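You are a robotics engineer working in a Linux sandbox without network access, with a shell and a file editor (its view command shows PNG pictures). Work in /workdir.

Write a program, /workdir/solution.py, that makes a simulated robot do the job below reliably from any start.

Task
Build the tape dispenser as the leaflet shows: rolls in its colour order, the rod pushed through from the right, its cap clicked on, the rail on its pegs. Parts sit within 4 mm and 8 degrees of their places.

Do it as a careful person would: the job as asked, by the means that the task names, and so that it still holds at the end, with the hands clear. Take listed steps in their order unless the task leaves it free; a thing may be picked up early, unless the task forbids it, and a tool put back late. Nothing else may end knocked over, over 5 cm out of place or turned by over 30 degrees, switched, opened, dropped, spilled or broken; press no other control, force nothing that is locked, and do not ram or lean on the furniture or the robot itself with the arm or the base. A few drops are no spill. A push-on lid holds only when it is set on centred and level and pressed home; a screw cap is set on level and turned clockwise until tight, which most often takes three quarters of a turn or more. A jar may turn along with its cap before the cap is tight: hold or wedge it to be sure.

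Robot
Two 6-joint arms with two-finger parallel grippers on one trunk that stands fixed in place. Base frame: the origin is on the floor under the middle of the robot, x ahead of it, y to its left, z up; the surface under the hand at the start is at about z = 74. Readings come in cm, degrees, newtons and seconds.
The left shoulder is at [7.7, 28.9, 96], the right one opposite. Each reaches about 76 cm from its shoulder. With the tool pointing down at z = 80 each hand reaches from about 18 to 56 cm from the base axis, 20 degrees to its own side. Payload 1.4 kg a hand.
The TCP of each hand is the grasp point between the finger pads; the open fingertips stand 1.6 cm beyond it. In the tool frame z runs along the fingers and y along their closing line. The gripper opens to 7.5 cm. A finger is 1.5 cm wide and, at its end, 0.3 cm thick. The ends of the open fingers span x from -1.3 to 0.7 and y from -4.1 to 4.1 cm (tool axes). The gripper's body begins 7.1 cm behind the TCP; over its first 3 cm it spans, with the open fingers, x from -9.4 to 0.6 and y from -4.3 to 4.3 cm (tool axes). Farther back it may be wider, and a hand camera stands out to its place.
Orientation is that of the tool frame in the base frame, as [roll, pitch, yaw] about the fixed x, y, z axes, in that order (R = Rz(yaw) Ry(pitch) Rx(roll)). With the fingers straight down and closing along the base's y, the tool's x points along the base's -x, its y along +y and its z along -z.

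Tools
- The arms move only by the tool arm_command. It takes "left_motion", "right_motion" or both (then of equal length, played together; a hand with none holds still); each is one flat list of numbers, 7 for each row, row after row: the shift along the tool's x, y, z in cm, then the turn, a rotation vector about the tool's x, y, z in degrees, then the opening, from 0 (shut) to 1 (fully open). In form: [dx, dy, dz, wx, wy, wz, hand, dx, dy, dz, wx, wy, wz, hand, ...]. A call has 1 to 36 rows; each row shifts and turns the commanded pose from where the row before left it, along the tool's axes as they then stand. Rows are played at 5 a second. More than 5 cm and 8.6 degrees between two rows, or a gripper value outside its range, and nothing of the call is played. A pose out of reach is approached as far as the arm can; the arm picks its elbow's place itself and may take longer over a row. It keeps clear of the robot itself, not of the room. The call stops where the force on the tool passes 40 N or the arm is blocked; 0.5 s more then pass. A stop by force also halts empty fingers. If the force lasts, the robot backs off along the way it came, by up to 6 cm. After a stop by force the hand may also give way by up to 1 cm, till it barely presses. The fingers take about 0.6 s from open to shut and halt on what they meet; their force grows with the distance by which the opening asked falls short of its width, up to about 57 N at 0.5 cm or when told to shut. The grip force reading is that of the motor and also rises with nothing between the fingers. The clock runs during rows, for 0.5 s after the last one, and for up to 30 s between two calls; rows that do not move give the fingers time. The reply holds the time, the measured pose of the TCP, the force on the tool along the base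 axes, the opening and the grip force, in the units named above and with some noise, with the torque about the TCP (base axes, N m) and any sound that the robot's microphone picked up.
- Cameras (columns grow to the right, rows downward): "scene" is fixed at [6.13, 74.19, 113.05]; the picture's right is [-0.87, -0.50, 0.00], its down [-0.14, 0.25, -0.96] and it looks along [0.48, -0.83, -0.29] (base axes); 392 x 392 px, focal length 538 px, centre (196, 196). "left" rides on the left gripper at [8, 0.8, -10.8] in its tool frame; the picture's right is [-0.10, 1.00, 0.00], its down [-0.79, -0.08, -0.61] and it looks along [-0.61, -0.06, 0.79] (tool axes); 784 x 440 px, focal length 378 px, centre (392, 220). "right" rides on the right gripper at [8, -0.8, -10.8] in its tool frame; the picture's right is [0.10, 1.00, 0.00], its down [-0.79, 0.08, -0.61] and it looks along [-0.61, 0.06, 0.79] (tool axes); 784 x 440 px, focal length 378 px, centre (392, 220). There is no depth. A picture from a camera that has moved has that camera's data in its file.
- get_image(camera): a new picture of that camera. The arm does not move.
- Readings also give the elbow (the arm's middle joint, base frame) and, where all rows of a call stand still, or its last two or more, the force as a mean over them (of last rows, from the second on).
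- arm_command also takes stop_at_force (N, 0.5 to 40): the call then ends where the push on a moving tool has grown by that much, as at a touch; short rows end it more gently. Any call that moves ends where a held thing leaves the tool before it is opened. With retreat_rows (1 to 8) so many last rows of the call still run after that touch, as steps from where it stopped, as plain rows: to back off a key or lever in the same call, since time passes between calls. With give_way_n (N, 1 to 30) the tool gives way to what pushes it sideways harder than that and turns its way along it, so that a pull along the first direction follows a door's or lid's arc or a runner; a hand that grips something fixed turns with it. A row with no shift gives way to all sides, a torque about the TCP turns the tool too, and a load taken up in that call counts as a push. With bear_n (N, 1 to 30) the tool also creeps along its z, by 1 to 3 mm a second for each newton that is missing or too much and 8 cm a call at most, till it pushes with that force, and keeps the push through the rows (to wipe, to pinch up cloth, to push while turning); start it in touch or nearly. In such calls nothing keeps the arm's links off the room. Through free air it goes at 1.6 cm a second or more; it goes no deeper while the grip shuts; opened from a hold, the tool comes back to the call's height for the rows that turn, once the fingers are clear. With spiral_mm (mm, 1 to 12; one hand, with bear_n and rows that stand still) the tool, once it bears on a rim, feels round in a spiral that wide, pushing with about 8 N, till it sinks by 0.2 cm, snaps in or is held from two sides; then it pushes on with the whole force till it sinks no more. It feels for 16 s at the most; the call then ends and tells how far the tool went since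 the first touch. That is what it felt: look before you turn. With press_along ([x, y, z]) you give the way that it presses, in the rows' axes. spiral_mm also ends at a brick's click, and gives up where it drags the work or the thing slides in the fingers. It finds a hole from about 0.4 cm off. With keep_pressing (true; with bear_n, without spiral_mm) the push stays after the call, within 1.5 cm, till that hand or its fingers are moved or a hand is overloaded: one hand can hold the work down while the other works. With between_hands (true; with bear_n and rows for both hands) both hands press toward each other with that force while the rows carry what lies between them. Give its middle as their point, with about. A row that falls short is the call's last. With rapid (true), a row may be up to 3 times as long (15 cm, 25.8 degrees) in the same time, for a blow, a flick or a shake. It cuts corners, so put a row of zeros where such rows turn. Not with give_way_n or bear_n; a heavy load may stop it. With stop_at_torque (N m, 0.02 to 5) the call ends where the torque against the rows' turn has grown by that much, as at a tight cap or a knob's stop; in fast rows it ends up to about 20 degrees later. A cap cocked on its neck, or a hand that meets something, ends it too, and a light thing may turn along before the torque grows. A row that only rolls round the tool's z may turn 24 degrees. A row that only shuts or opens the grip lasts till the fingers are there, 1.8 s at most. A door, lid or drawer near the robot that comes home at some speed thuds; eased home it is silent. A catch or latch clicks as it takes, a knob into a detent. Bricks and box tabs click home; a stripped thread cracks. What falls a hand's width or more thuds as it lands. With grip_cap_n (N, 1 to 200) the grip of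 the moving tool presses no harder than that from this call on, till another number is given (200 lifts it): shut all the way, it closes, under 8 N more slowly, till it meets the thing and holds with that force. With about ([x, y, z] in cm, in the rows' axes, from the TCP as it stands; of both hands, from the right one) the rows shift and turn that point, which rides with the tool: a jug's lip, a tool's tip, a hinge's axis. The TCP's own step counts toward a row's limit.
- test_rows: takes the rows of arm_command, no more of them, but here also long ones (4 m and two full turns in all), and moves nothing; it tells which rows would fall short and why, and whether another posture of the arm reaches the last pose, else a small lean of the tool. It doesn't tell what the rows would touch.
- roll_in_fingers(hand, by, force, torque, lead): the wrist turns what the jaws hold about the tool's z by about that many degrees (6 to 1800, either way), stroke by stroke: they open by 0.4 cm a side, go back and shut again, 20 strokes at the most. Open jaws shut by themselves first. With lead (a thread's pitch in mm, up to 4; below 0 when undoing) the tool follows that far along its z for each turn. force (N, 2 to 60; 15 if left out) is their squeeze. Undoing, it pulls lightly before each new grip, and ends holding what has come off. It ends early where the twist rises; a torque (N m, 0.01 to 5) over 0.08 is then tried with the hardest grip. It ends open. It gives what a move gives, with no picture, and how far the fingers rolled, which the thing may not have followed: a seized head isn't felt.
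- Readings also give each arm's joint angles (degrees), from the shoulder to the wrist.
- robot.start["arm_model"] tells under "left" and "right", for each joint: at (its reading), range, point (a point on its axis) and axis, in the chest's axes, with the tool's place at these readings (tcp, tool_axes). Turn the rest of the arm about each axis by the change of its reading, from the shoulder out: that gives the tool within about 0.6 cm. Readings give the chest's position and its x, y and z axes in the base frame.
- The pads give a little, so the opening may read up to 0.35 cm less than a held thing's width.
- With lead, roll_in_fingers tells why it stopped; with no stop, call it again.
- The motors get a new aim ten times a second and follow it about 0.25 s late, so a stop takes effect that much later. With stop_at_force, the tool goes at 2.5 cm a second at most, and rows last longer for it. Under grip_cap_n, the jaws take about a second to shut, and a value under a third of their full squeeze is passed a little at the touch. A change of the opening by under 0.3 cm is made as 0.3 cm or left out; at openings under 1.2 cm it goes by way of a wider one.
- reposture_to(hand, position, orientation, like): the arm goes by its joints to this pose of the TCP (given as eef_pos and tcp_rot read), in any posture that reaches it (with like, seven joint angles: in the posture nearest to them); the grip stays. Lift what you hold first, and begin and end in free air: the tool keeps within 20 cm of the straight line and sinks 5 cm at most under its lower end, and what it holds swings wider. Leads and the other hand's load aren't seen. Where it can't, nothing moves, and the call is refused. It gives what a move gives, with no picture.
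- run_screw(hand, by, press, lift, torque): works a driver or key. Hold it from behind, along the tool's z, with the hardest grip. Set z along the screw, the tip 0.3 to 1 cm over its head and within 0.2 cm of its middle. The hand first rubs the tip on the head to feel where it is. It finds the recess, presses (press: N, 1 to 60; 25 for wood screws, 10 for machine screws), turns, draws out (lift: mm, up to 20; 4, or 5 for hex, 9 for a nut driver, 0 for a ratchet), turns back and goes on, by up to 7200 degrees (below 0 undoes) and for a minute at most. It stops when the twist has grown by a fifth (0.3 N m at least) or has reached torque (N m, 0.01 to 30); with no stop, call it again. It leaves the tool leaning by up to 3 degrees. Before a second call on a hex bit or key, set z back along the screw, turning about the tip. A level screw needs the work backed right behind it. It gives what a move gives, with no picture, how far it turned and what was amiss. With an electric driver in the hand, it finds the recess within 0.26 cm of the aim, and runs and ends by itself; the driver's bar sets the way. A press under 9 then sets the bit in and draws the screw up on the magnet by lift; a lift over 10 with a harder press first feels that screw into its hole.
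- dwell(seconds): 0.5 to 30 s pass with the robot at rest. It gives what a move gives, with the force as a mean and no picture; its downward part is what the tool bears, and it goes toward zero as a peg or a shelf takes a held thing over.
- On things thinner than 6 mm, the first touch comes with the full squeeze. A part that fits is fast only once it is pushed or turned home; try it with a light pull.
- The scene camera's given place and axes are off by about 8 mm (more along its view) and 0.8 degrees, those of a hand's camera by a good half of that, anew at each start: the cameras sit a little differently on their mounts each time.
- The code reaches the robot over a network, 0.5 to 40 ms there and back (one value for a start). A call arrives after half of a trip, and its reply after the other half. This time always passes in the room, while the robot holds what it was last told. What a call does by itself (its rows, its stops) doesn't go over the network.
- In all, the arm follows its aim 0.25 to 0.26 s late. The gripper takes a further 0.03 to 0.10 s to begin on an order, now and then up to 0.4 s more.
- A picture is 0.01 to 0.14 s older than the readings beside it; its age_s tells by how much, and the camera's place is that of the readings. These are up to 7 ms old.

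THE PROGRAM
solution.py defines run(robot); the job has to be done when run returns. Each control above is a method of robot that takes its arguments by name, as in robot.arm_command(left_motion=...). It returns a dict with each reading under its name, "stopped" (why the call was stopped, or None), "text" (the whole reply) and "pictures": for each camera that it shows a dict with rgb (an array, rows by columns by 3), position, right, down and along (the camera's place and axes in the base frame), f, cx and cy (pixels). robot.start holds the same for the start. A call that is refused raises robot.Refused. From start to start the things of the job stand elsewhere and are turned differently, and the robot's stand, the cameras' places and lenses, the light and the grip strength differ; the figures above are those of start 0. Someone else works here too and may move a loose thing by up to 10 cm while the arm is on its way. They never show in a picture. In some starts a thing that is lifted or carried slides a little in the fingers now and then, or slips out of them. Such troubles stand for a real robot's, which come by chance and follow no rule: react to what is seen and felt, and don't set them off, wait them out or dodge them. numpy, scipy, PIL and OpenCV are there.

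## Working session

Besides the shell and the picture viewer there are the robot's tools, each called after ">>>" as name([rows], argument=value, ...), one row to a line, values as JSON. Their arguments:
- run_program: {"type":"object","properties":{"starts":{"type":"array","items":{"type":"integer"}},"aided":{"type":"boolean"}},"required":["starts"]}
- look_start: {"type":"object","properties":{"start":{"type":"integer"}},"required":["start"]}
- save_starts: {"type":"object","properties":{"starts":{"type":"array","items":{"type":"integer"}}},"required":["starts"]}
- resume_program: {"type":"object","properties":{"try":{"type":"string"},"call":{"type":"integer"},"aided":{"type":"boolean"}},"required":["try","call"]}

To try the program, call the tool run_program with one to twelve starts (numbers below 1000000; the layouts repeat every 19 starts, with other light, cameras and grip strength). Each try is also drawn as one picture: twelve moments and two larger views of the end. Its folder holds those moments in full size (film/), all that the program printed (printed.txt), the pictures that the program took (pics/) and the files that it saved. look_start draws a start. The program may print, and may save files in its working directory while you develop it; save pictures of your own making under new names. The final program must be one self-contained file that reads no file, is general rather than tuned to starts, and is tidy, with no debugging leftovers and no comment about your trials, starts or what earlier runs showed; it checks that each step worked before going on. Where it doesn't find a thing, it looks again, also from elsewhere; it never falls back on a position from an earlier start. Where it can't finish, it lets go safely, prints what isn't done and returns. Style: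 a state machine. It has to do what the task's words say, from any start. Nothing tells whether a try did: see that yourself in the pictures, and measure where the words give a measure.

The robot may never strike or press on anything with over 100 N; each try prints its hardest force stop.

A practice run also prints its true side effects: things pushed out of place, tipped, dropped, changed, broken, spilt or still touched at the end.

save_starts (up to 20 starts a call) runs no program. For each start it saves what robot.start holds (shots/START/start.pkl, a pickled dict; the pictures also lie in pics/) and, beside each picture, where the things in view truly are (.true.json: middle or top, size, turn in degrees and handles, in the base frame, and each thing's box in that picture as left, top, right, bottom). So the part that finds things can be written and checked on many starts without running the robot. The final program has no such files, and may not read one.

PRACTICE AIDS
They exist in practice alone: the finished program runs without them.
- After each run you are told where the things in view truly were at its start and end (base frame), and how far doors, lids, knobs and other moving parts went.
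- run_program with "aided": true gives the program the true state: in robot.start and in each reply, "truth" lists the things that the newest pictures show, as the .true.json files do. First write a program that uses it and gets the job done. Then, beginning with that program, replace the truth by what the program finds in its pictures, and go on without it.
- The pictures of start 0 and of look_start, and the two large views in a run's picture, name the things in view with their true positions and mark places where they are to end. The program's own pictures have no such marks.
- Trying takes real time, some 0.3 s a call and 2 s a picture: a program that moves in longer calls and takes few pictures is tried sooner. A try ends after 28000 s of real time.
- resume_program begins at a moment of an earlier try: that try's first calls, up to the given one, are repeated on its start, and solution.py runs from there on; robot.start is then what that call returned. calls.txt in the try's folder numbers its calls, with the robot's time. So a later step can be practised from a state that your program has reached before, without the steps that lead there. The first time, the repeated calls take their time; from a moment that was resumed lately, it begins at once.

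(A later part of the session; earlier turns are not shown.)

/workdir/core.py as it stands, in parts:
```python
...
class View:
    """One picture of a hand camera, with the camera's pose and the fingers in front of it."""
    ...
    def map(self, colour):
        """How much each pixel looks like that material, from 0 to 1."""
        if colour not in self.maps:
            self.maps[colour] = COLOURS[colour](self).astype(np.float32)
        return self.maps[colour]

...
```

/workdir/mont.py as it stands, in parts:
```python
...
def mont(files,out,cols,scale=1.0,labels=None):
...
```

```bash
cd /workdir && cat src/b_kin.py src/c_view.py && cat t3.py
```

```text
# ---------------------------------------------------------------- arm model

JOINTS = [0, 1, 3, 4, 5, 6]


class Kinematics:
    """The arm as its motors know it, in the robot's base frame; angles in degrees."""

    def __init__(self, start, hand):
        model = start["arm_model"][hand]
        chest = frame(square_up(np.array(start["chest axes"]).T), start["chest position"])
        self.at = np.array(model["at"], float)[JOINTS]
        self.limits = np.array(model["range"], float)[JOINTS]
        self.points = apply(chest, model["point"])[JOINTS]
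        self.axes = np.array([unit(chest[:3, :3] @ model["axis"][j]) for j in JOINTS])
        self.tool = chest @ frame(square_up(np.array(model["tool_axes"]).T), model["tcp"])
        point, axis = self.points[5], self.axes[5]
        self.wrist = point + axis * ((self.points[4] - point) @ axis)
        self.wrist_in_tool = apply(inverse(self.tool), self.wrist)

    def chain(self, q):
        """The tool's pose and a point and the axis of every joint."""
        R, t, points, axes = EYE, np.zeros(3), [], []
        for point, axis, angle in zip(self.points, self.axes, np.radians(q - self.at)):
            points.append(R @ point + t)
            axes.append(R @ axis)
            R = R @ turn(axis * angle)
            t = points[-1] - R @ point
        return frame(R, t) @ self.tool, np.array(points), np.array(axes)

    def forward(self, q):
        return self.chain(q)[0]

    def jacobian(self, q):
        """Tool shift (cm) and turn (radians) for each degree of each joint."""
        T, points, axes = self.chain(q)
        return np.radians(np.vstack([np.cross(axes, T[:3, 3] - points).T, axes.T]))

    def inverse(self, T):
        """Joint angles with the elbow up, or None if the pose is too far."""
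        p, (up, pitch, _, _, sway, roll) = self.points, self.axes
        wrist = apply(T, self.wrist_in_tool)
        swing = angle_about(up, self.wrist - p[0], wrist - p[0])
        back = turn(-up * swing)
        wrist = p[0] + back @ (wrist - p[0])
        D = back @ T[:3, :3] @ self.tool[:3, :3].T
        side = pitch @ cross(sway, roll)
        lean = (np.arcsin(np.clip(pitch @ D @ roll, -1, 1)) - np.arcsin(pitch @ roll)) * np.sign(side)
        leaned = turn(sway * lean)
        total = angle_about(pitch, leaned @ roll, D @ roll)
        pitched = turn(pitch * total)
        twist = angle_about(roll, sway, (pitched @ leaned).T @ D @ sway)
        reach = wrist - pitched @ (self.wrist - p[3]) - p[1]
        upper, fore = p[2] - p[1], p[3] - p[2]
        bend = (reach @ reach - upper @ upper - fore @ fore) / (2 * np.linalg.norm(upper) * np.linalg.norm(fore))
        if abs(bend) > 1:
            return None
        rest = angle_about(pitch, upper, fore)
        elbow = np.sign(rest) * np.arccos(bend) - rest
        shoulder = angle_about(pitch, upper + turn(pitch * elbow) @ fore, reach)
        q = self.at + np.degrees([swing, shoulder, elbow, total - shoulder - elbow, lean, twist])
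        middle = self.limits.mean(1)
        return middle + wrap(q - middle)


CAMERA_PLACE = {"left": (8.0, 0.8, -10.8), "right": (8.0, -0.8, -10.8)}


class Calibration:
    """Where the hand truly is for given motor angles, learnt from the camera's fixes on the board.

    Its unknowns are the joints' zero errors, their sag under gravity, their play and the
    board's place. What they leave unexplained at the newest fix is applied near that fix.
    """

    MEAN = np.array([0] * 6 + [0.0, 0.3, 0.4, 0.3, 0.3, 0.0] + [0.15] * 6 + [0] * 4, float)
    SPREAD = np.array([0.7, 1, 2, 2.5, 2.5, 4] + [0.01, 0.3, 0.4, 0.4, 0.4, 0.01] + [0.08] * 6 + [1.5, 1.5, 0.3, 2])
    NOISE = np.array([0.12, 0.12, 0.1, 0.005, 0.005, 0.004])

    def __init__(self, kinematics, board):
        self.kin = kinematics
        self.value = self.MEAN.copy()
        self.value[18:21] = board
        self.cov = np.diag(self.SPREAD ** 2)
        self.anchor, self.rest = None, np.zeros(6)

    def gravity(self, q):
        T, points, axes = self.kin.chain(q)
        centres = [points[1:3].mean(0), points[2:4].mean(0), points[4], points[5] + 5 * T[:3, 2]]
        torque = np.zeros(6)
        for centre, mass, last in zip(centres, (1.0, 0.8, 0.5, 0.9), (1, 2, 3, 5)):
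            arm = centre - points[:last + 1]
            torque[:last + 1] += 0.0981 * mass * (arm[:, 0] * axes[:last + 1, 1] - arm[:, 1] * axes[:last + 1, 0])
        return (torque - [0, 6, 4.7, 0.4, 0, 0]) * [1, 0.2, 1, 1, 1, 1]

    @staticmethod
    def board(value):
        return flat(value[18], value[19], value[21], value[20])

    @staticmethod
    def offsets(value, gravity, side):
        return value[:6] + value[6:12] * gravity - value[12:18] * side

    def modelled(self, q, side, value=None, gravity=None):
        value = self.value if value is None else value
        gravity = self.gravity(q) if gravity is None else gravity
        return inverse(self.board(value)) @ self.kin.forward(q + self.offsets(value, gravity, side))

    def local(self, T):
        if self.anchor is None:
            return np.zeros(6)
        far, angle = apart(self.anchor, T)
        return self.rest * np.exp(-(far / 20) ** 2 - (angle / 60) ** 2)

    def pose(self, q, side):
        T = self.modelled(q, side)
        return nudge(T, self.local(T))

    def joints(self, T, side=0.0):
        q = self.kin.inverse(self.board(self.value) @ nudge(T, -self.local(T)))
        return None if q is None else q - self.offsets(self.value, self.gravity(q), side)

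    def linear(self, q, side):
        gravity = self.gravity(q)
        T = self.modelled(q, side, self.value, gravity)
        steps = np.eye(len(self.value)) * 0.01
        return T, np.array([difference(T, self.modelled(q, side, self.value + s, gravity)) for s in steps]).T / 0.01

    def misfit(self, q, side, poses):
        """Squared Mahalanobis distance of each of these true poses from the expected one."""
        T, H = self.linear(q, side)
        weight = np.linalg.inv(H @ self.cov @ H.T + np.diag((1.5 * self.NOISE) ** 2))
        errors = np.array([difference(T, P) for P in poses])
        return np.einsum("ni,ij,nj->n", errors, weight, errors)

    def learn(self, q, side, true):
        before = self.value.copy()
        for _ in range(2):
            T, H = self.linear(q, side)
            gain = self.cov @ H.T @ np.linalg.inv(H @ self.cov @ H.T + np.diag(self.NOISE ** 2))
            self.value = before + gain @ (difference(T, true) + H @ (self.value - before))
        self.cov = self.cov - gain @ H @ self.cov
        self.cov = (self.cov + self.cov.T) / 2
        self.anchor, self.rest = true, difference(self.modelled(q, side), true)


# ---------------------------------------------------------------- pictures

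GRID = 2.0
BOARD = np.array([17.0, 43.0])
MAT_COLOUR = np.array([86.0, 108.0, 160.0])


def sample(image, uv):
    """Bilinear samples at pixel coordinates; zero outside the picture."""
    points = (uv.reshape(-1, 2) - 0.5).clip(-9999, 9999).astype(np.float32)
    padded = np.zeros((-(-max(len(points), 1) // 1000) * 1000, 2), np.float32)
    padded[:len(points)] = points
    out = cv2.remap(image, padded.reshape(-1, 1000, 2), None, cv2.INTER_LINEAR, borderValue=0)
    return out.reshape((-1,) + image.shape[2:])[:len(points)].reshape(uv.shape[:-1] + image.shape[2:])


def ramp(value, low, high):
    return np.clip((value - low) / (high - low), 0, 1)


def square(size):
    return np.ones((size, size), np.uint8)


class View:
    """One picture of a hand camera, with the camera's pose and the fingers in front of it."""

    def __init__(self, picture):
        self.raw = np.asarray(picture["rgb"])[..., :3].astype(np.float32)
        self.f, self.centre = picture["f"], np.array([picture["cx"], picture["cy"]])
        self.size = np.array(self.raw.shape[1::-1])
        self.given = frame(square_up(np.array([picture[k] for k in ("right", "down", "along")]).T), picture["position"])
        self.pose, self.fixed, self.fingers, self.tool = None, False, [], None
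        self.rgb = self.balanced()
        smooth = np.log(cv2.GaussianBlur(self.rgb, (0, 0), 1.0) + 8)
        self.red, self.blue = smooth[..., 0] - smooth[..., 1], smooth[..., 2] - smooth[..., 1]
        self.light = smooth[..., 1] - np.log(MAT_COLOUR[1] + 8)
        self.maps = {}

    def balanced(self):
        """The picture scaled so that the mat has its standard colour."""
        r, g, b = cv2.split(cv2.GaussianBlur(self.raw, (0, 0), 2)[::4, ::4] + 4)
        mat = (b > 1.3 * r) & (b > 1.15 * g) & (g > r) & (g < 1.5 * r) & (b > 70)
        if mat.sum() < 300:
            return self.raw
        return self.raw * (MAT_COLOUR / np.median(self.raw[::4, ::4][mat], axis=0)).astype(np.float32)

    def map(self, colour):
        """How much each pixel looks like that material, from 0 to 1."""
        if colour not in self.maps:
            self.maps[colour] = COLOURS[colour](self).astype(np.float32)
        return self.maps[colour]

    def near(self, red, blue, radius):
        return 1 - ramp(np.hypot(self.red - red, self.blue - blue), 0.7 * radius, 1.3 * radius)

    def rays(self, uv):
        return np.c_[(uv - self.centre) / self.f, np.ones(len(uv))]

    def project(self, points, pose=None):
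        local = apply(inverse(self.pose if pose is None else pose), points)
        return self.centre + self.f * local[..., :2] / np.maximum(local[..., 2:], 0.5)

    def inside(self, uv, border=2):
        return ((uv > border) & (uv < self.size - border)).all(-1)

    def onto(self, uv, z, pose=None):
        """Where the sight lines of these pixels meet the level z."""
        pose = self.pose if pose is None else pose
        rays = self.rays(uv) @ pose[:3, :3].T
        return pose[:3, 3] + rays * ((z - pose[2, 3]) / np.minimum(rays[:, 2], -1e-3))[:, None]

    def hidden(self, points, others=(), margin=0.12):
        """Which points lie behind the fingers or behind one of the (solid, pose) pairs."""
        eye, out = self.pose[:3, 3], np.zeros(len(points), bool)
        rays = points - eye
        rays = rays / np.linalg.norm(rays, axis=1, keepdims=True)
        for solid, T in itertools.chain(self.fingers, others):
            middle = apply(T, solid.centre) - eye
            close = middle @ middle - np.maximum(rays @ middle, 0) ** 2 < (solid.radius + 3 * abs(margin)) ** 2
            if close.any():
                back = inverse(T)
                out[close] |= solid.blocks(apply(back, eye), apply(back, points[close]), margin)
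        return out


COLOURS = {
    "mat": lambda v: v.near(-0.21, 0.38, 0.17) * ramp(v.light, -1.7, -1.3),
    "thing": lambda v: 1 - v.near(-0.21, 0.38, 0.17),
    "white": lambda v: v.near(0.03, -0.03, 0.2) * ramp(v.light, -0.9, -0.5),
    "wood": lambda v: ramp(v.red - v.blue, 0.3, 0.45) * (1 - ramp(v.red, 0.55, 0.7)) * ramp(-v.blue, 0.12, 0.22),
    "red": lambda v: ramp(v.red, 0.5, 0.7) * (1 - ramp(v.blue, 0.08, 0.2)) * ramp(v.blue, -0.45, -0.3),
    "dark": lambda v: v.near(0.0, 0.05, 0.22) * (1 - ramp(v.light, -0.1, 0.3)),
}


def grid_points(view):
    """Sub-pixel points on the mat's thin bright lines, with the lines' normals."""
    mat = cv2.morphologyEx((view.map("mat") > 0.5).astype(np.uint8), cv2.MORPH_CLOSE, square(3))
    mat = cv2.erode(mat, square(7), borderValue=0) > 0
    if mat.sum() < 2000:
        return np.zeros((0, 2)), np.zeros((0, 2))
    grey = cv2.GaussianBlur(np.log(view.raw[..., :2].sum(2) + 30), (0, 0), 1.1)
    gx, gy = (cv2.Sobel(grey, cv2.CV_32F, i, 1 - i) / 8 for i in (1, 0))
    xx, xy, yy = (cv2.Sobel(grey, cv2.CV_32F, i, 2 - i) / 4 for i in (2, 1, 0))
    angle = np.arctan2(cv2.GaussianBlur(2 * gx * gy, (0, 0), 3), cv2.GaussianBlur(gx * gx - gy * gy, (0, 0), 3)) / 2
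    nx, ny = np.cos(angle), np.sin(angle)
    crest = -(xx * nx * nx + 2 * xy * nx * ny + yy * ny * ny)
    offset = (gx * nx + gy * ny) / np.maximum(crest, 1e-6)
    on = mat & (crest > max(2.6 * np.median(np.abs((xx - yy)[mat])), 0.002)) & (np.abs(offset) < 0.6)
    rows, columns = np.nonzero(on)
    normals = np.c_[nx[on], ny[on]]
    return np.c_[columns, rows] + 0.5 + normals * offset[on][:, None], normals


def grid_fix(view, guess):
    """The camera's pose from the grid, true up to whole cells; None if the grid is not clear."""
    uv, normals = grid_points(view)
    if len(uv) < 200:
        return None
    R, t, rays = guess[:3, :3], guess[:3, 3], view.rays(uv)
    planes = np.cross(rays, np.c_[-normals[:, 1], normals[:, 0], np.zeros(len(uv))])
    planes /= np.linalg.norm(planes, axis=1, keepdims=True)
    for scale in (0.2, 0.15, 0.1, 0.07, 0.05, 0.04, 0.03, 0.03):
        turned = planes @ R.T
        along = np.abs(turned[:, :2]).argmin(1)
        error, J = turned[np.arange(len(uv)), along], np.cross(turned, EYE[along])
        weighted = J.T / (1 + (error / scale) ** 2) ** 2
        R = turn(-np.linalg.solve(weighted @ J + 0.3 * EYE, weighted @ error)) @ R
    keep = (np.abs(error) < 0.12) & (rays @ R[2] < -0.3 * np.linalg.norm(rays, axis=1))
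    rays, across = rays[keep], 1 - along[keep]
    if min((across == 0).sum(), (across == 1).sum()) < 50:
        return None
    index = np.arange(len(rays))
    few = np.concatenate([index[across == k][::max(1, (across == k).sum() // 350)] for k in (0, 1)])
    heights = t[2] + np.arange(-2.5, 2.51, 0.1)

    def regularity(rotation):
        d = rays[few] @ rotation.T
        waves = np.exp(-2j * np.pi / GRID * heights[:, None] * d[np.arange(len(few)), across[few]] / d[:, 2])
        sums = np.array([waves[:, across[few] == k].mean(1) for k in (0, 1)])
        i = np.abs(sums).sum(0).argmax()
        return np.abs(sums[:, i]).sum(), rotation, heights[i], -np.angle(sums[:, i]) * GRID / 2 / np.pi

    best = max(regularity(R), regularity(guess[:3, :3]), key=lambda b: b[0])
    for step in (0.02, 0.01, 0.005):
        for _ in range(4):
            tried = max((regularity(turn(s * step * a) @ best[1]) for a in EYE for s in (1, -1)), key=lambda b: b[0])
            if tried[0] <= best[0]:
                break
            best = tried
    _, R, height, phase = best
    t = np.r_[phase + GRID * np.round((t[:2] - phase) / GRID), height]
    for scale in (5, 4, 3, 2, 1.5, 1, 0.7, 0.5, 0.5):
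        d = rays @ R.T
        on_line = t - d * (t[2] / d[:, 2])[:, None]
        on_line[index, across] = np.round(on_line[index, across] / GRID) * GRID
        direction = EYE[1 - across]
        planes = np.cross(on_line - t, direction)
        pixels = view.f / np.linalg.norm((planes @ R)[:, :2], axis=1)
        error = (planes * d).sum(1) * pixels
        J = np.c_[-np.cross(direction, d), np.cross(d, planes)] * pixels[:, None]
        weighted = J.T / (1 + (error / scale) ** 2) ** 2
        information = weighted @ J + np.diag([1, 1, 1, 100, 100, 100])
        step = -np.linalg.solve(information, weighted @ error)
        t, R = t + step[:3], turn(step[3:]) @ R
    good = np.abs(error) < 1
    clear = min(good[across == k].mean() for k in (0, 1)) > 0.6
    if not clear or np.sqrt(np.diag(np.linalg.inv(information))[:3].max()) > 0.1:
        return None
    return frame(R, t)


def edge_cells(view, pose):
    """By how many cells the pose is off along x and along y, where a rim of the board shows it."""
    mat = cv2.morphologyEx(view.map("mat"), cv2.MORPH_CLOSE, square(3))
    table, seen = view.map("wood"), np.ones_like(mat)
    u, v = np.meshgrid(np.arange(4, view.size[0], 8), np.arange(4, view.size[1], 8))
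    solid = cv2.erode(mat, square(7))[v, u] > 0.5
    ground = view.onto(np.c_[u[solid], v[solid]], 0, pose)
    ground = ground[np.linalg.norm(ground - pose[:3, 3], axis=1) < 3 * pose[2, 3]]
    cells = [None, None]
    for k in (0, 1) if len(ground) > 50 else ():
        best = 8.0
        run = np.arange(ground[:, 1 - k].min(), ground[:, 1 - k].max(), 0.5)
        for sign in (1, -1):
            outer = np.sort(sign * ground[:, k])[-4]
            for rim in 1 + GRID * (np.floor((outer - 1) / GRID) + np.arange(3)):
                points = np.zeros((3, len(run), 3))
                points[..., 1 - k], points[..., k] = run, sign * (rim + np.array([[-0.45], [0.45], [1.5]]))
                uv = view.project(points, pose)
                length = 0.5 * (sample(mat, uv[0]) * (1 - sample(mat, uv[1])) * sample(table, uv[2])
                                * sample(seen, uv[1]) > 0.5).sum()
                if length > best:
                    best, cells[k] = length, int(round(sign * (BOARD[k] - rim) / GRID))
    return cells


import pickle,json,time
from core import *
np.set_printoptions(precision=2,suppress=True,linewidth=170)
st=pickle.load(open('shots/0/start.pkl','rb'))
for h in ('left','right'):
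    K=Kinematics(st,h);rng=np.random.default_rng(0);w=0;t0=time.time()
    for i in range(300):
        q=rng.uniform([-60,-20,20,-80,30,-115],[70,90,150,85,150,115]);T=K.forward(q)
        if (apply(T,K.wrist_in_tool)-K.points[0])[:2]@(K.chain(q)[1][1]-K.points[0])[:2]<5: continue
        qq=K.inverse(T);w=max(w,abs(qq-q).max())
    print(w,(time.time()-t0)/300)
for s in range(19):
    st=pickle.load(open(f'shots/{s}/start.pkl','rb'))
    b=[t for t in json.load(open(f'shots/{s}/pics/000_scene.true.json'))['things'] if 'board' in t['name']][0]['centre']
    out=[]
    for h in ('left','right'):
        v=View(st['pictures'][h]);g=shift(-b[0],-b[1],-74.8)@v.given
        T=grid_fix(v,g)
        if T is None: out.append('None');continue
        c=edge_cells(v,T);d=difference(g,T)
        out.append('%s %s %s'%(d[:3]+[2*(c[0] or 0),2*(c[1] or 0),0],np.degrees(d[3:]),c))
    print(s,*out)
```

View /workdir/start0/pics/000_scene.png

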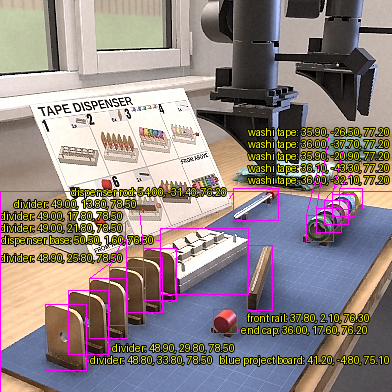

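```bash
cd /workdir && cat lib1.py && cat mont.py && ls runs runs/005_start11 runs/005_start11/pics | head -80 && cat shots/0/pics/000_scene.true.json | head -c 3000
```

```text
import pickle, time
np.set_printoptions(precision=2,suppress=True,linewidth=160)
def rpy(a): return Rot.from_euler('xyz',a,degrees=True).as_matrix()
def Rz(a): return Rot.from_euler('z',a,degrees=True).as_matrix()
def Ry(a): return Rot.from_euler('y',a,degrees=True).as_matrix()
def Rx(a): return Rot.from_euler('x',a,degrees=True).as_matrix()
DOWN=np.diag([-1.,1,-1])
LOG=[];VERB=False
class Arm:
    def __init__(s,robot,name):
        s.robot=robot;s.name=name;s.K=Kin(robot.start,name);s.upd(robot.start);s.cp=s.p.copy();s.cR=s.R.copy();s.op=min(1,robot.start[name+'_gripper_width']/7.5)
    def upd(s,r):
        s.r=r;s.p=np.array(r[s.name+'_eef_pos']);s.R=rpy(r[s.name+'_tcp_rot']);s.q=np.array(r[s.name+'_joint angles'])[J]
    def rows(s,p,R,op,step=2.5,ang=6,n=None):
        p=np.array(p,float)
        d=p-s.cp;w=Rot.from_matrix(s.cR.T@R).as_rotvec()
        if n is None: n=int(max(1,np.ceil(np.linalg.norm(d)/step),np.ceil(np.degrees(np.linalg.norm(w))/ang)))
        out=[];Rc=s.cR.copy();dR=Rot.from_rotvec(w/n).as_matrix()
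        for i in range(n):
            out.append(list(Rc.T@d/n)+list(np.degrees(w/n))+[op]);Rc=Rc@dR
        s.cp=p;s.cR=R;s.op=op
        return out
    def play(s,rows,v=True,**kw):
        for i in range(0,len(rows),36):
            r=s.robot.arm_command(**{s.name+'_motion':[float(x) for q in rows[i:i+36] for x in q]},**kw)
        s.upd(r)
        LOG.append(dict(kind='move',hand=s.name,cp=s.cp.copy(),cR=s.cR.copy(),r={k:v for k,v in r.items() if k!='pictures'}))
        if v and VERB: print(s.name,'cmd',s.cp,'err',s.p-s.cp,np.degrees(Rot.from_matrix(s.R@s.cR.T).as_rotvec()),'F',r[s.name+'_wrist_force'],'w',r[s.name+'_gripper_width'],r[s.name+'_grip_force'],r['stopped'])
        extra=[l for l in r['text'].split('\n') if not l.startswith(('time','left','right','chest'))]
        if extra: print('   ',extra)
        return r
    def go(s,p,R=None,op=None,step=2.5,ang=6,still=0,**kw):
        R=s.cR if R is None else R;op=s.op if op is None else op
        return s.play(s.rows(p,R,op,step,ang)+[[0]*6+[op]]*still,**kw)
    def jgo(s,p,R,op=None):
        op=s.op if op is None else op
        q0,_=s.K.ik(s.cp,s.cR,s.q);q1,e=s.K.ik(np.array(p,float),R,q0,100)
        if e>0.05 or q1[2]<15: print('unreachable',p,e,q1);return None
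        n=int(max(2,abs(q1-q0).max()/4))
        rows=[]
        for i in range(1,n+1):
            pp,RR=s.K.fk(q0+(q1-q0)*i/n)
            rows+=s.rows(pp,RR,op,4,8)
        return s.play(rows)
    def pic(s,tag=''):
        r=s.robot.get_image(camera=s.name)
        LOG.append(dict(kind='pic',tag=tag,hand=s.name,pic=r['pictures'][s.name],truth=r.get('truth'),p=s.p.copy(),R=s.R.copy(),q=s.q.copy(),w=s.r[s.name+'_gripper_width']))
        return r['pictures'][s.name]
    def view(s,target,yaw,pitch,dist,up=17,tag=''):
        R=Rz(yaw)@Ry(-pitch)@DOWN
        a=np.radians(37.5-up)
        cam=np.array(target)-R@np.array([-np.sin(a),0,np.cos(a)])*dist
        p=cam-R@np.array([8,0,-10.8])
        if s.jgo(p,R) is not None: s.pic(tag)
def save(): pickle.dump(LOG,open('log.pkl','wb'))
import sys
from PIL import Image, ImageDraw
def mont(files,out,cols,scale=1.0,labels=None):
    ims=[Image.open(f).convert('RGB') if isinstance(f,str) else f for f in files]
    ims=[i.resize((int(i.width*scale),int(i.height*scale)),Image.LANCZOS) for i in ims]
    w=max(i.width for i in ims);h=max(i.height for i in ims)
    rows=(len(ims)+cols-1)//cols
    M=Image.new('RGB',(w*cols,h*rows))
    for k,i in enumerate(ims):
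        M.paste(i,((k%cols)*w,(k//cols)*h))
        if labels: ImageDraw.Draw(M).text(((k%cols)*w+3,(k//cols)*h+3),str(labels[k]),fill=(255,0,0))
    M.save(out)
if __name__=='__main__':
    fs=sys.argv[4:]
    mont(fs,sys.argv[1],int(sys.argv[2]),float(sys.argv[3]),[f.split('/')[-1] for f in fs])
runs:
002_start1
003_start0
004_start11
005_start11
006_start7
006_start9
007_start18
008_start7

runs/005_start11:
calls.txt
film
film.png
log.pkl
pics
printed.txt
solution.py

runs/005_start11/pics:
000_left.json
000_left.png
000_right.json
000_right.png
000_scene.json
000_scene.png
003_left.json
003_left.png
006_left.json
006_left.png
008_left.json
008_left.png
010_left.json
010_left.png
013_left.json
013_left.png
015_left.json
015_left.png
017_left.json
017_left.png
020_left.json
020_left.png
024_left.json
024_left.png
026_left.json
026_left.png
029_left.json
029_left.png
031_left.json
031_left.png
035_left.json
035_left.png
037_left.json
037_left.png
040_left.json
040_left.png
044_left.json
044_left.png
047_left.json
047_left.png
051_left.json
051_left.png
053_left.json
053_left.png
057_right.json
057_right.png
060_right.json
060_right.png
062_right.json
062_right.png
065_right.json
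065_right.png
067_right.json
067_right.png
071_right.json
071_right.png
073_left.json
073_left.png
075_right.json
075_right.png
{"time_s": 0.0, "things": [{"name": "dispenser base", "centre": [50.5, 1.6, 76.8], "size": [20.0, 9.6, 4.1], "yaw": -95.0, "tilt": 0, "foot_top_z": [74.8, 78.9], "box": [160, 228, 248, 294]}, {"name": "divider", "centre": [48.8, 33.8, 78.5], "size": [0.5, 5.6, 7.4], "yaw": -89.0, "tilt": 0, "foot_top_z": [74.8, 82.2], "box": [45, 304, 86, 370]}, {"name": "divider", "centre": [48.9, 29.8, 78.5], "size": [0.5, 5.6, 7.4], "yaw": -89.0, "tilt": 0, "foot_top_z": [74.8, 82.2], "box": [68, 290, 108, 354]}, {"name": "divider", "centre": [48.9, 25.8, 78.5], "size": [0.5, 5.6, 7.4], "yaw": -89.0, "tilt": 0, "foot_top_z": [74.8, 82.2], "box": [89, 278, 127, 338]}, {"name": "divider", "centre": [49.0, 21.8, 78.5], "size": [0.5, 5.6, 7.4], "yaw": -89.0, "tilt": 0, "foot_top_z": [74.8, 82.2], "box": [109, 267, 145, 325]}, {"name": "divider", "centre": [49.0, 17.8, 78.5], "size": [0.5, 5.6, 7.4], "yaw": -89.0, "tilt": 0, "foot_top_z": [74.8, 82.2], "box": [126, 257, 162, 312]}, {"name": "divider", "centre": [49.0, 13.8, 78.5], "size": [0.5, 5.6, 7.4], "yaw": -89.0, "tilt": 0, "foot_top_z": [74.8, 82.2], "box": [143, 248, 176, 300]}, {"name": "washi tape", "centre": [36.0, -32.1, 77.2], "size": [4.4, 4.4, 2.5], "yaw": -176.0, "tilt": 90, "foot_top_z": [75.0, 79.4], "box": [324, 200, 348, 224]}, {"name": "washi tape", "centre": [36.1, -43.3, 77.2], "size": [4.4, 4.4, 2.5], "yaw": -176.0, "tilt": 90, "foot_top_z": [75.0, 79.4], "box": [339, 188, 362, 209]}, {"name": "washi tape", "centre": [35.9, -20.9, 77.2], "size": [4.4, 4.4, 2.5], "yaw": -176.0, "tilt": 90, "foot_top_z": [75.0, 79.4], "box": [306, 215, 333, 241]}, {"name": "washi tape", "centre": [36.0, -37.7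, 77.2], "size": [4.4, 4.4, 2.5], "yaw": -176.0, "tilt": 90, "foot_top_z": [75.0, 79.4], "box": [332, 194, 355, 216]}, {"name": "washi tape", "centre": [35.9, -26.5, 77.2], "size": [4.4, 4.4, 2.5], "yaw": -176.0, "tilt": 90, "foot_top_z": [75.0, 79.4], "box": [316, 208, 341, 232]}, {"name": "dispenser rod", "centre": [54.0, -31.4, 76.2], "size": [2.4, 2.4, 21.4], "yaw": -96.0, "tilt": 90, "foot_top_z": [75.0, 77.4], "box": [233, 188, 278, 220]}, {"name": "front rail", "centre": [37.8, 2.1, 76.3], "size": [18.0, 1.4, 3.0], "yaw": 106.0, "tilt": 0, "foot_top_z": [74.8, 77.8], "box": [247, 245, 272, 310]}, {"name": "end cap", "centre": [36.0, 17.6, 76.2], "size": [2.4, 2.4, 2.2], "yaw": -89.0, "tilt": 89, "foot_top_z": [75.0, 77.4], "box": [213, 309, 237, 333]}, {"name": "blue project board", "centre": [41.2, -4.8, 75.1], "size": [86.0, 34.0, 2.2], "yaw": -89.0, "tilt": 0, "foot_top_z": [74.0, 76.2], "box": [0, 191, 392, 392]}]}
```

```bash
cd /workdir && python3 -c "
import pickle
from PIL import Image
from mont import mont
L=[l for l in pickle.load(open('runs/005_start11/log.pkl','rb')) if l['kind']=='pic']
for i,l in enumerate(L): print(i,l['tag'],l['hand'],l['w'],end='; ')
ims=[Image.fromarray(l['pic']['rgb']) for l in L]
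mont(ims[:12],'v/a.png',3,0.75,list(range(12)))
mont(ims[12:24],'v/b.png',3,0.75,list(range(12,24)))
mont(ims[24:],'v/c.png',3,0.75,list(range(24,34)))
"
```

```text
0 base left 7.51; 1 base left 7.51; 2 base left 7.51; 3 base left 7.51; 4 base left 7.51; 5 base left 7.51; 6 base left 7.51; 7 base left 7.51; 8 base left 7.51; 9 base left 7.51; 10 base left 7.51; 11 base left 7.51; 12 div left 7.51; 13 div left 7.51; 14 div left 7.51; 15 cap left 7.51; 16 cap left 7.51; 17 rail left 7.51; 18 rail left 7.51; 19 roll right 7.51; 20 roll right 7.51; 21 rod right 7.51; 22 rod right 7.51; 23 rod right 7.51; 24 fing right 7.51; 25 fing left 7.51; 26 fing right 5.3; 27 fing left 5.3; 28 fing right 2.99; 29 fing left 2.99; 30 fing right 0.82; 31 fing left 0.82; 32 fing right 0.0; 33 fing left 0.0; 
```

View /workdir/v/a.png

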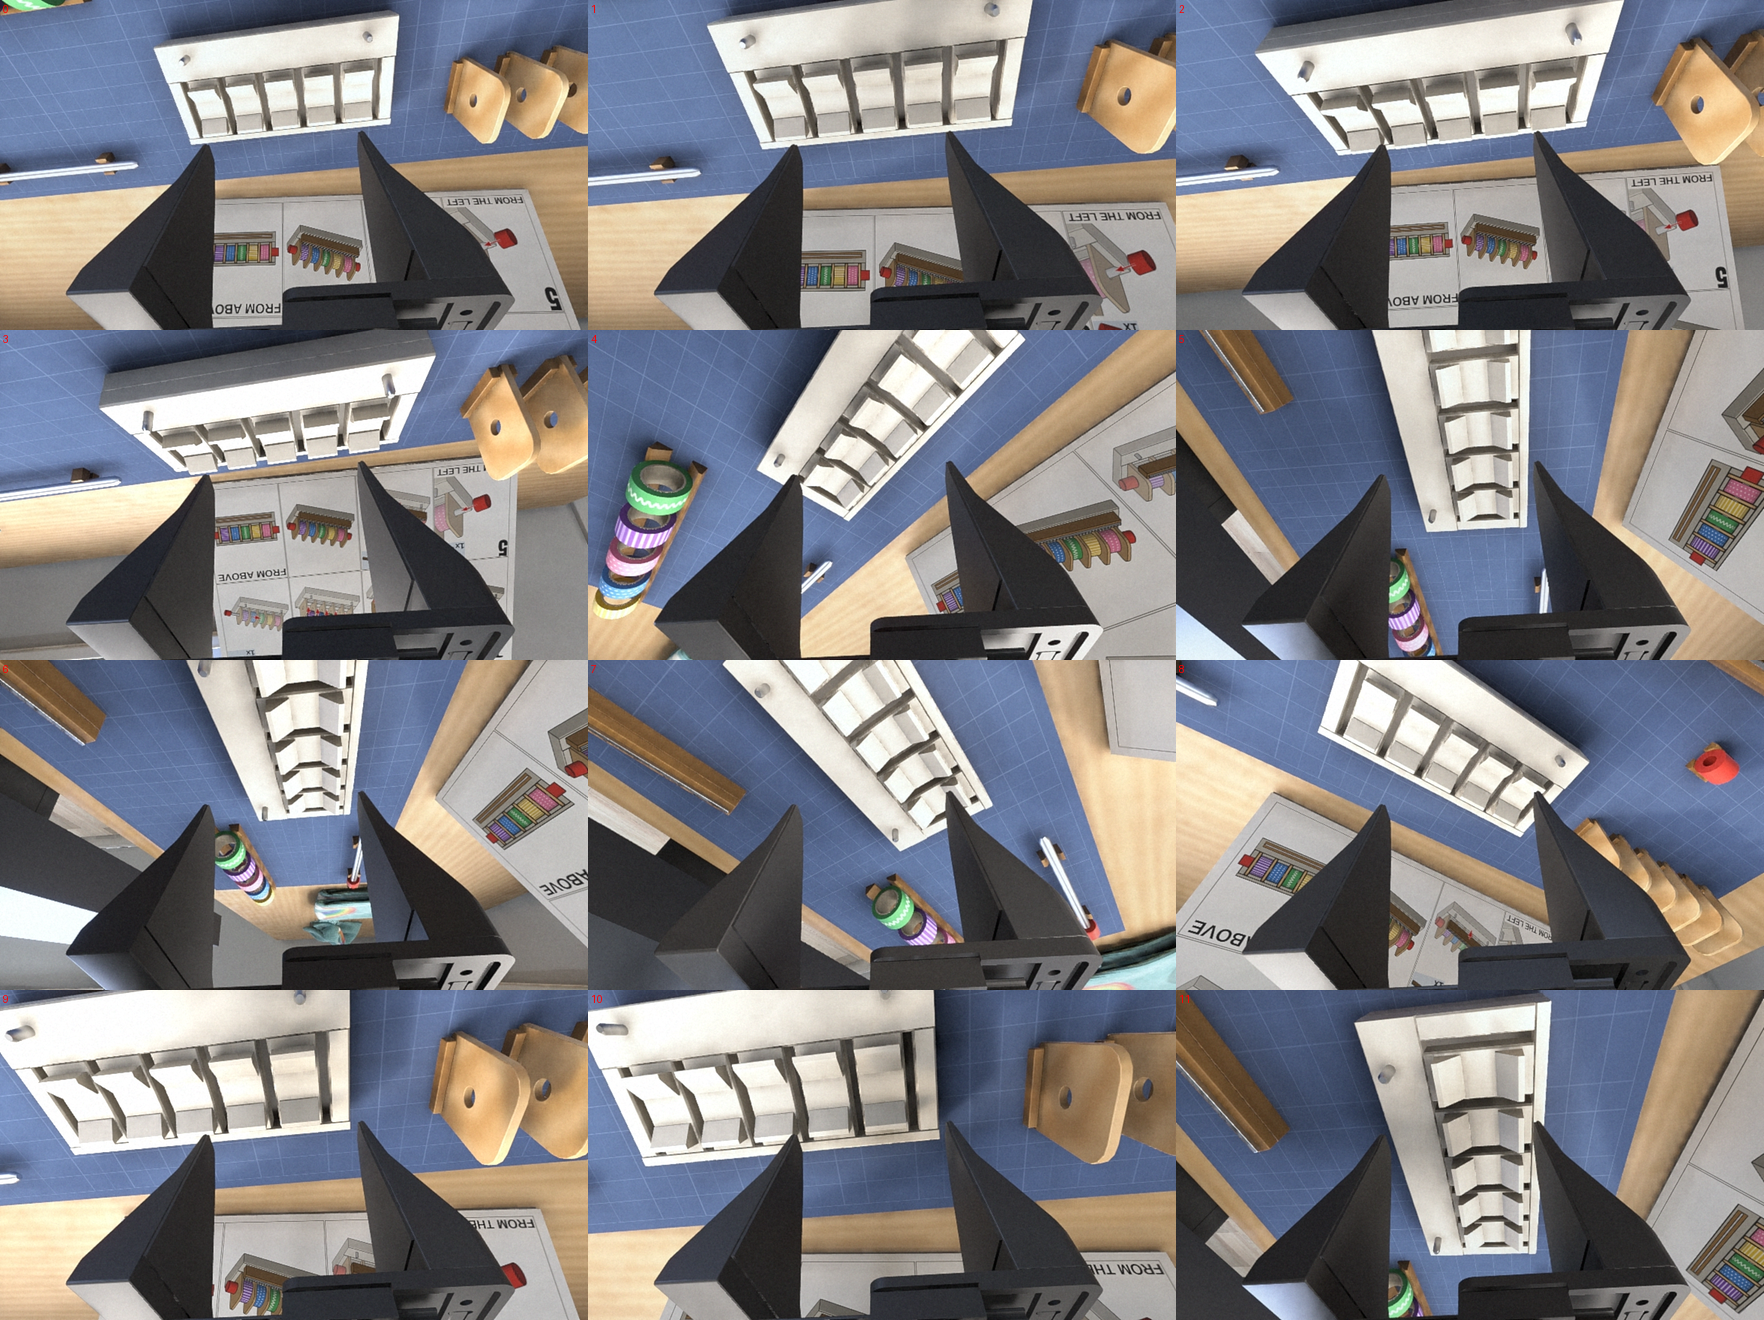

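View /workdir/v/b.png

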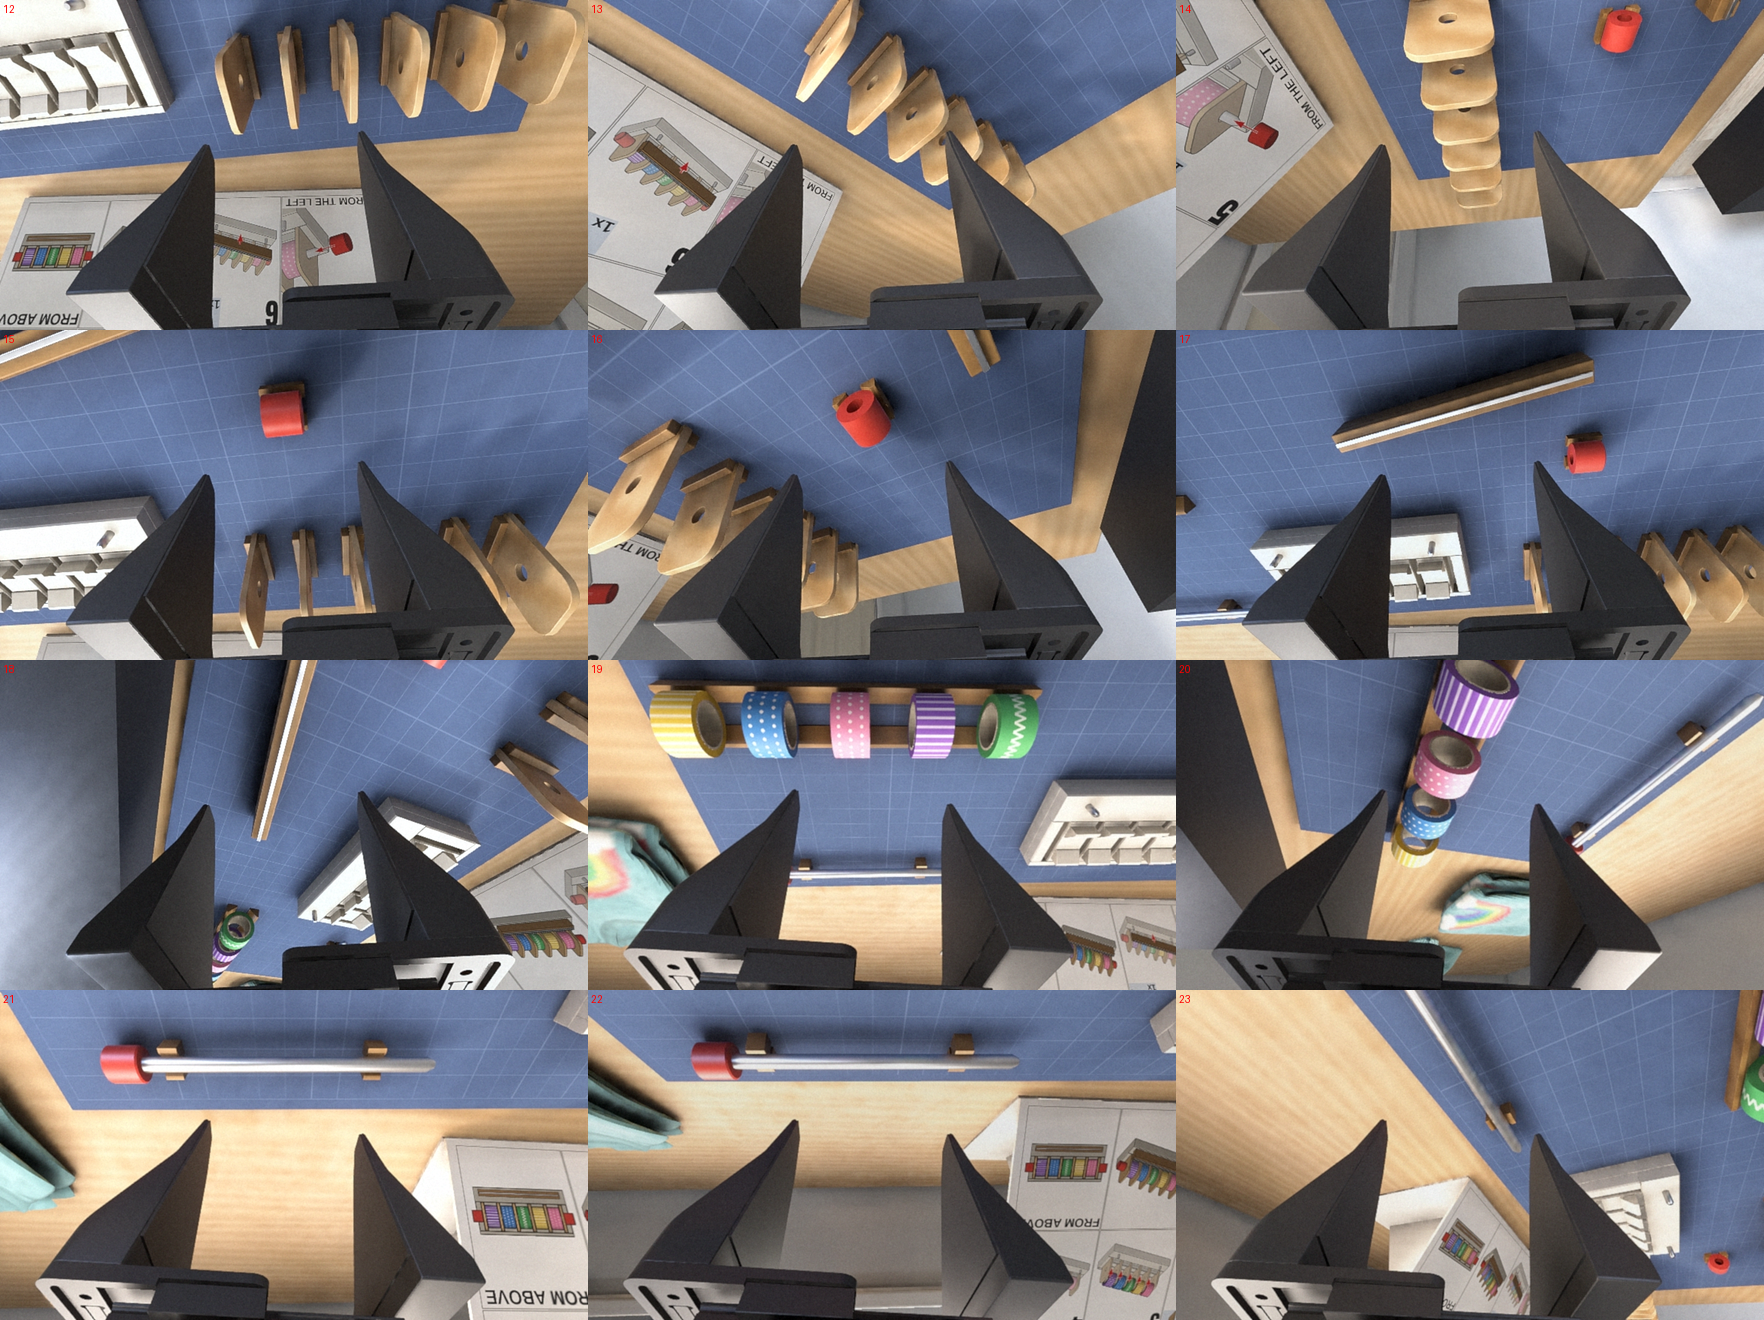

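View /workdir/v/c.png

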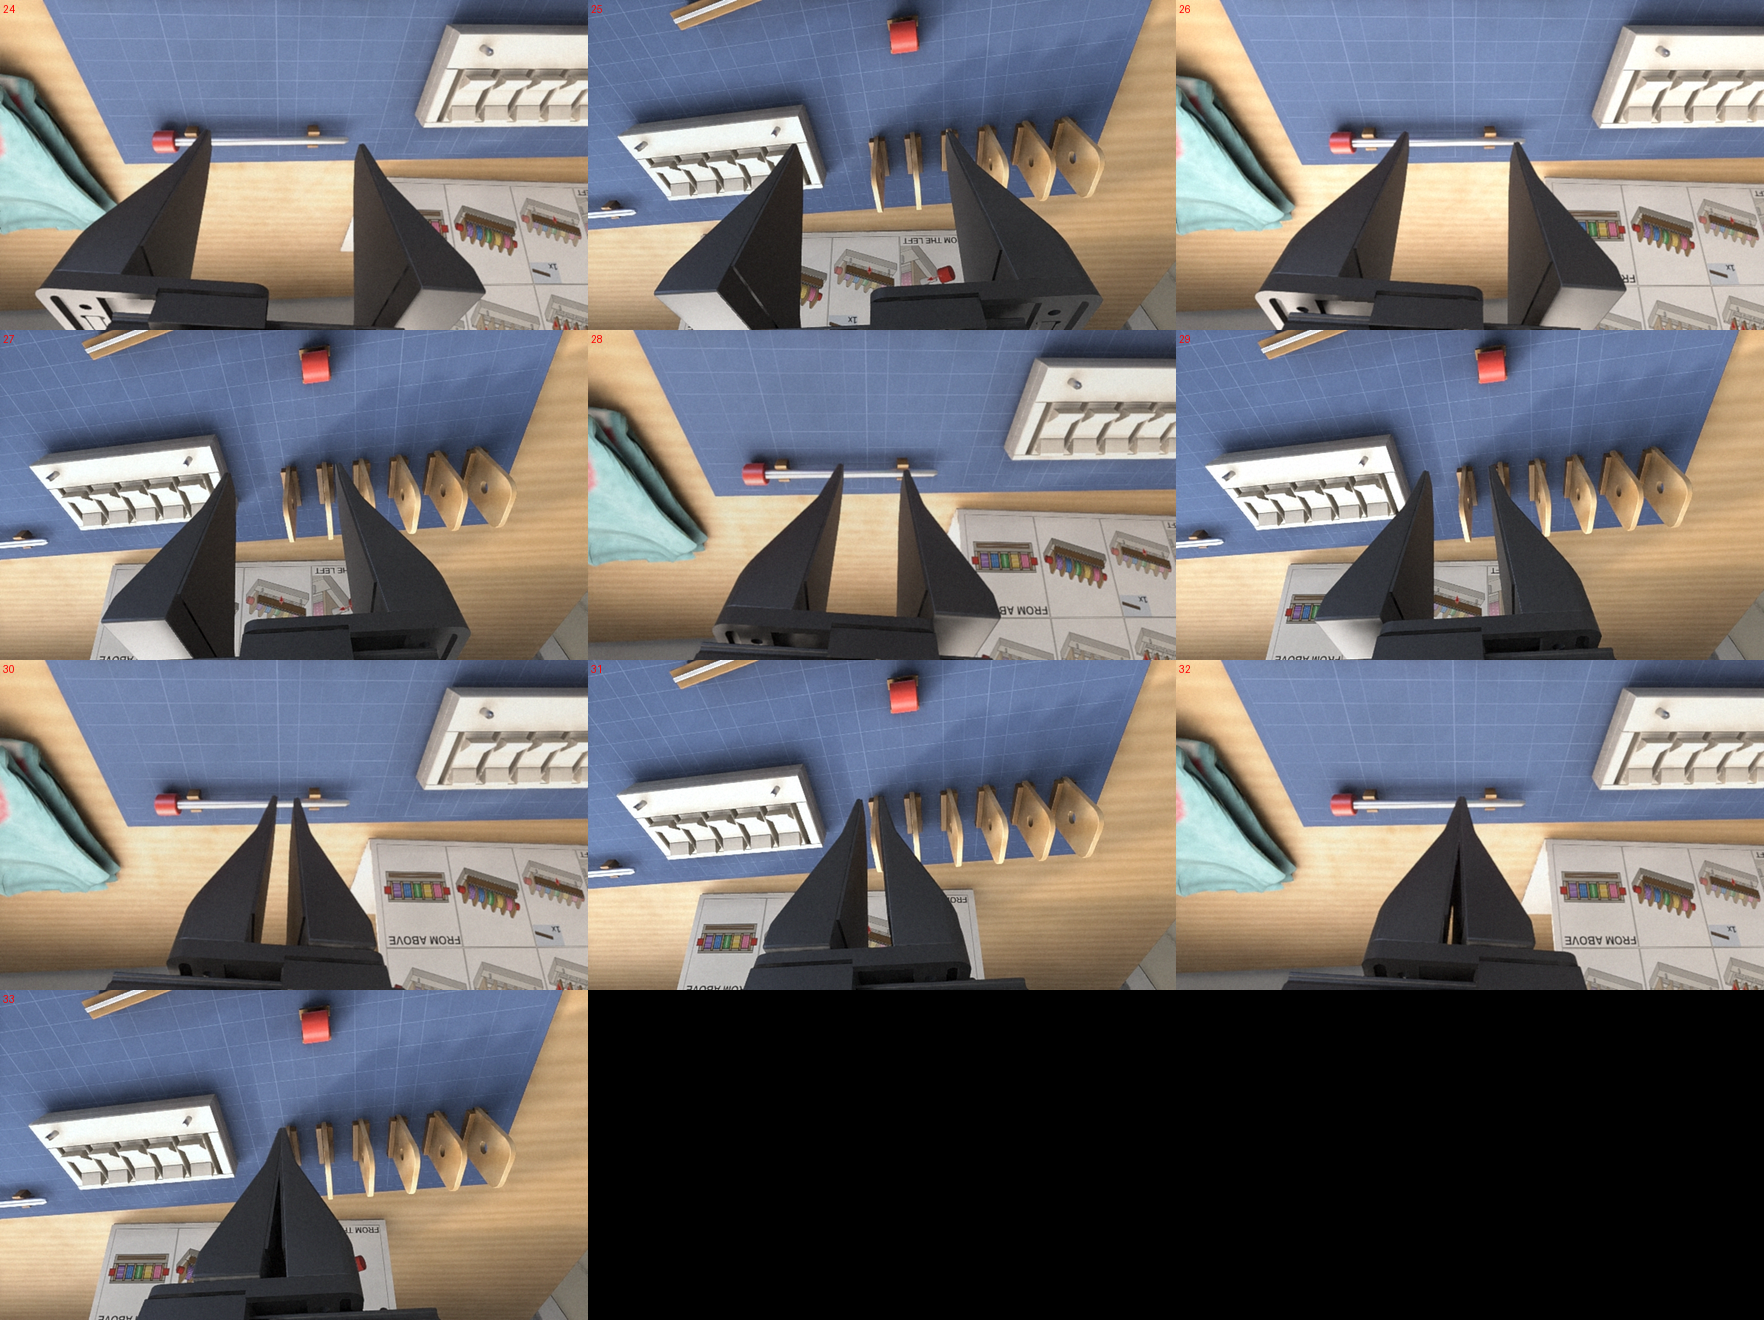

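```bash
cd /workdir && cat > t4.py <<'E'
import pickle,sys
from core import *
from PIL import Image
from mont import mont
ims=[]
for s,h in [(0,'left'),(3,'right'),(5,'left'),(13,'right'),(8,'left'),(16,'right')]:
    st=pickle.load(open(f'shots/{s}/start.pkl','rb'))
    v=View(st['pictures'][h])
    ims.append(Image.fromarray(v.raw.astype(np.uint8)))
    ims.append(Image.fromarray(v.rgb.clip(0,255).astype(np.uint8)))
    m=np.dstack([v.map('wood')*255+v.map('red')*255+v.map('white')*255,v.map('wood')*160+v.map('white')*255+v.map('dark')*90,v.map('mat')*255+v.map('white')*255]).clip(0,255)
    ims.append(Image.fromarray(m.astype(np.uint8)))
mont(ims,'v/a.png',3,0.7)
E
python3 t4.py
```

```text
(no output)
```

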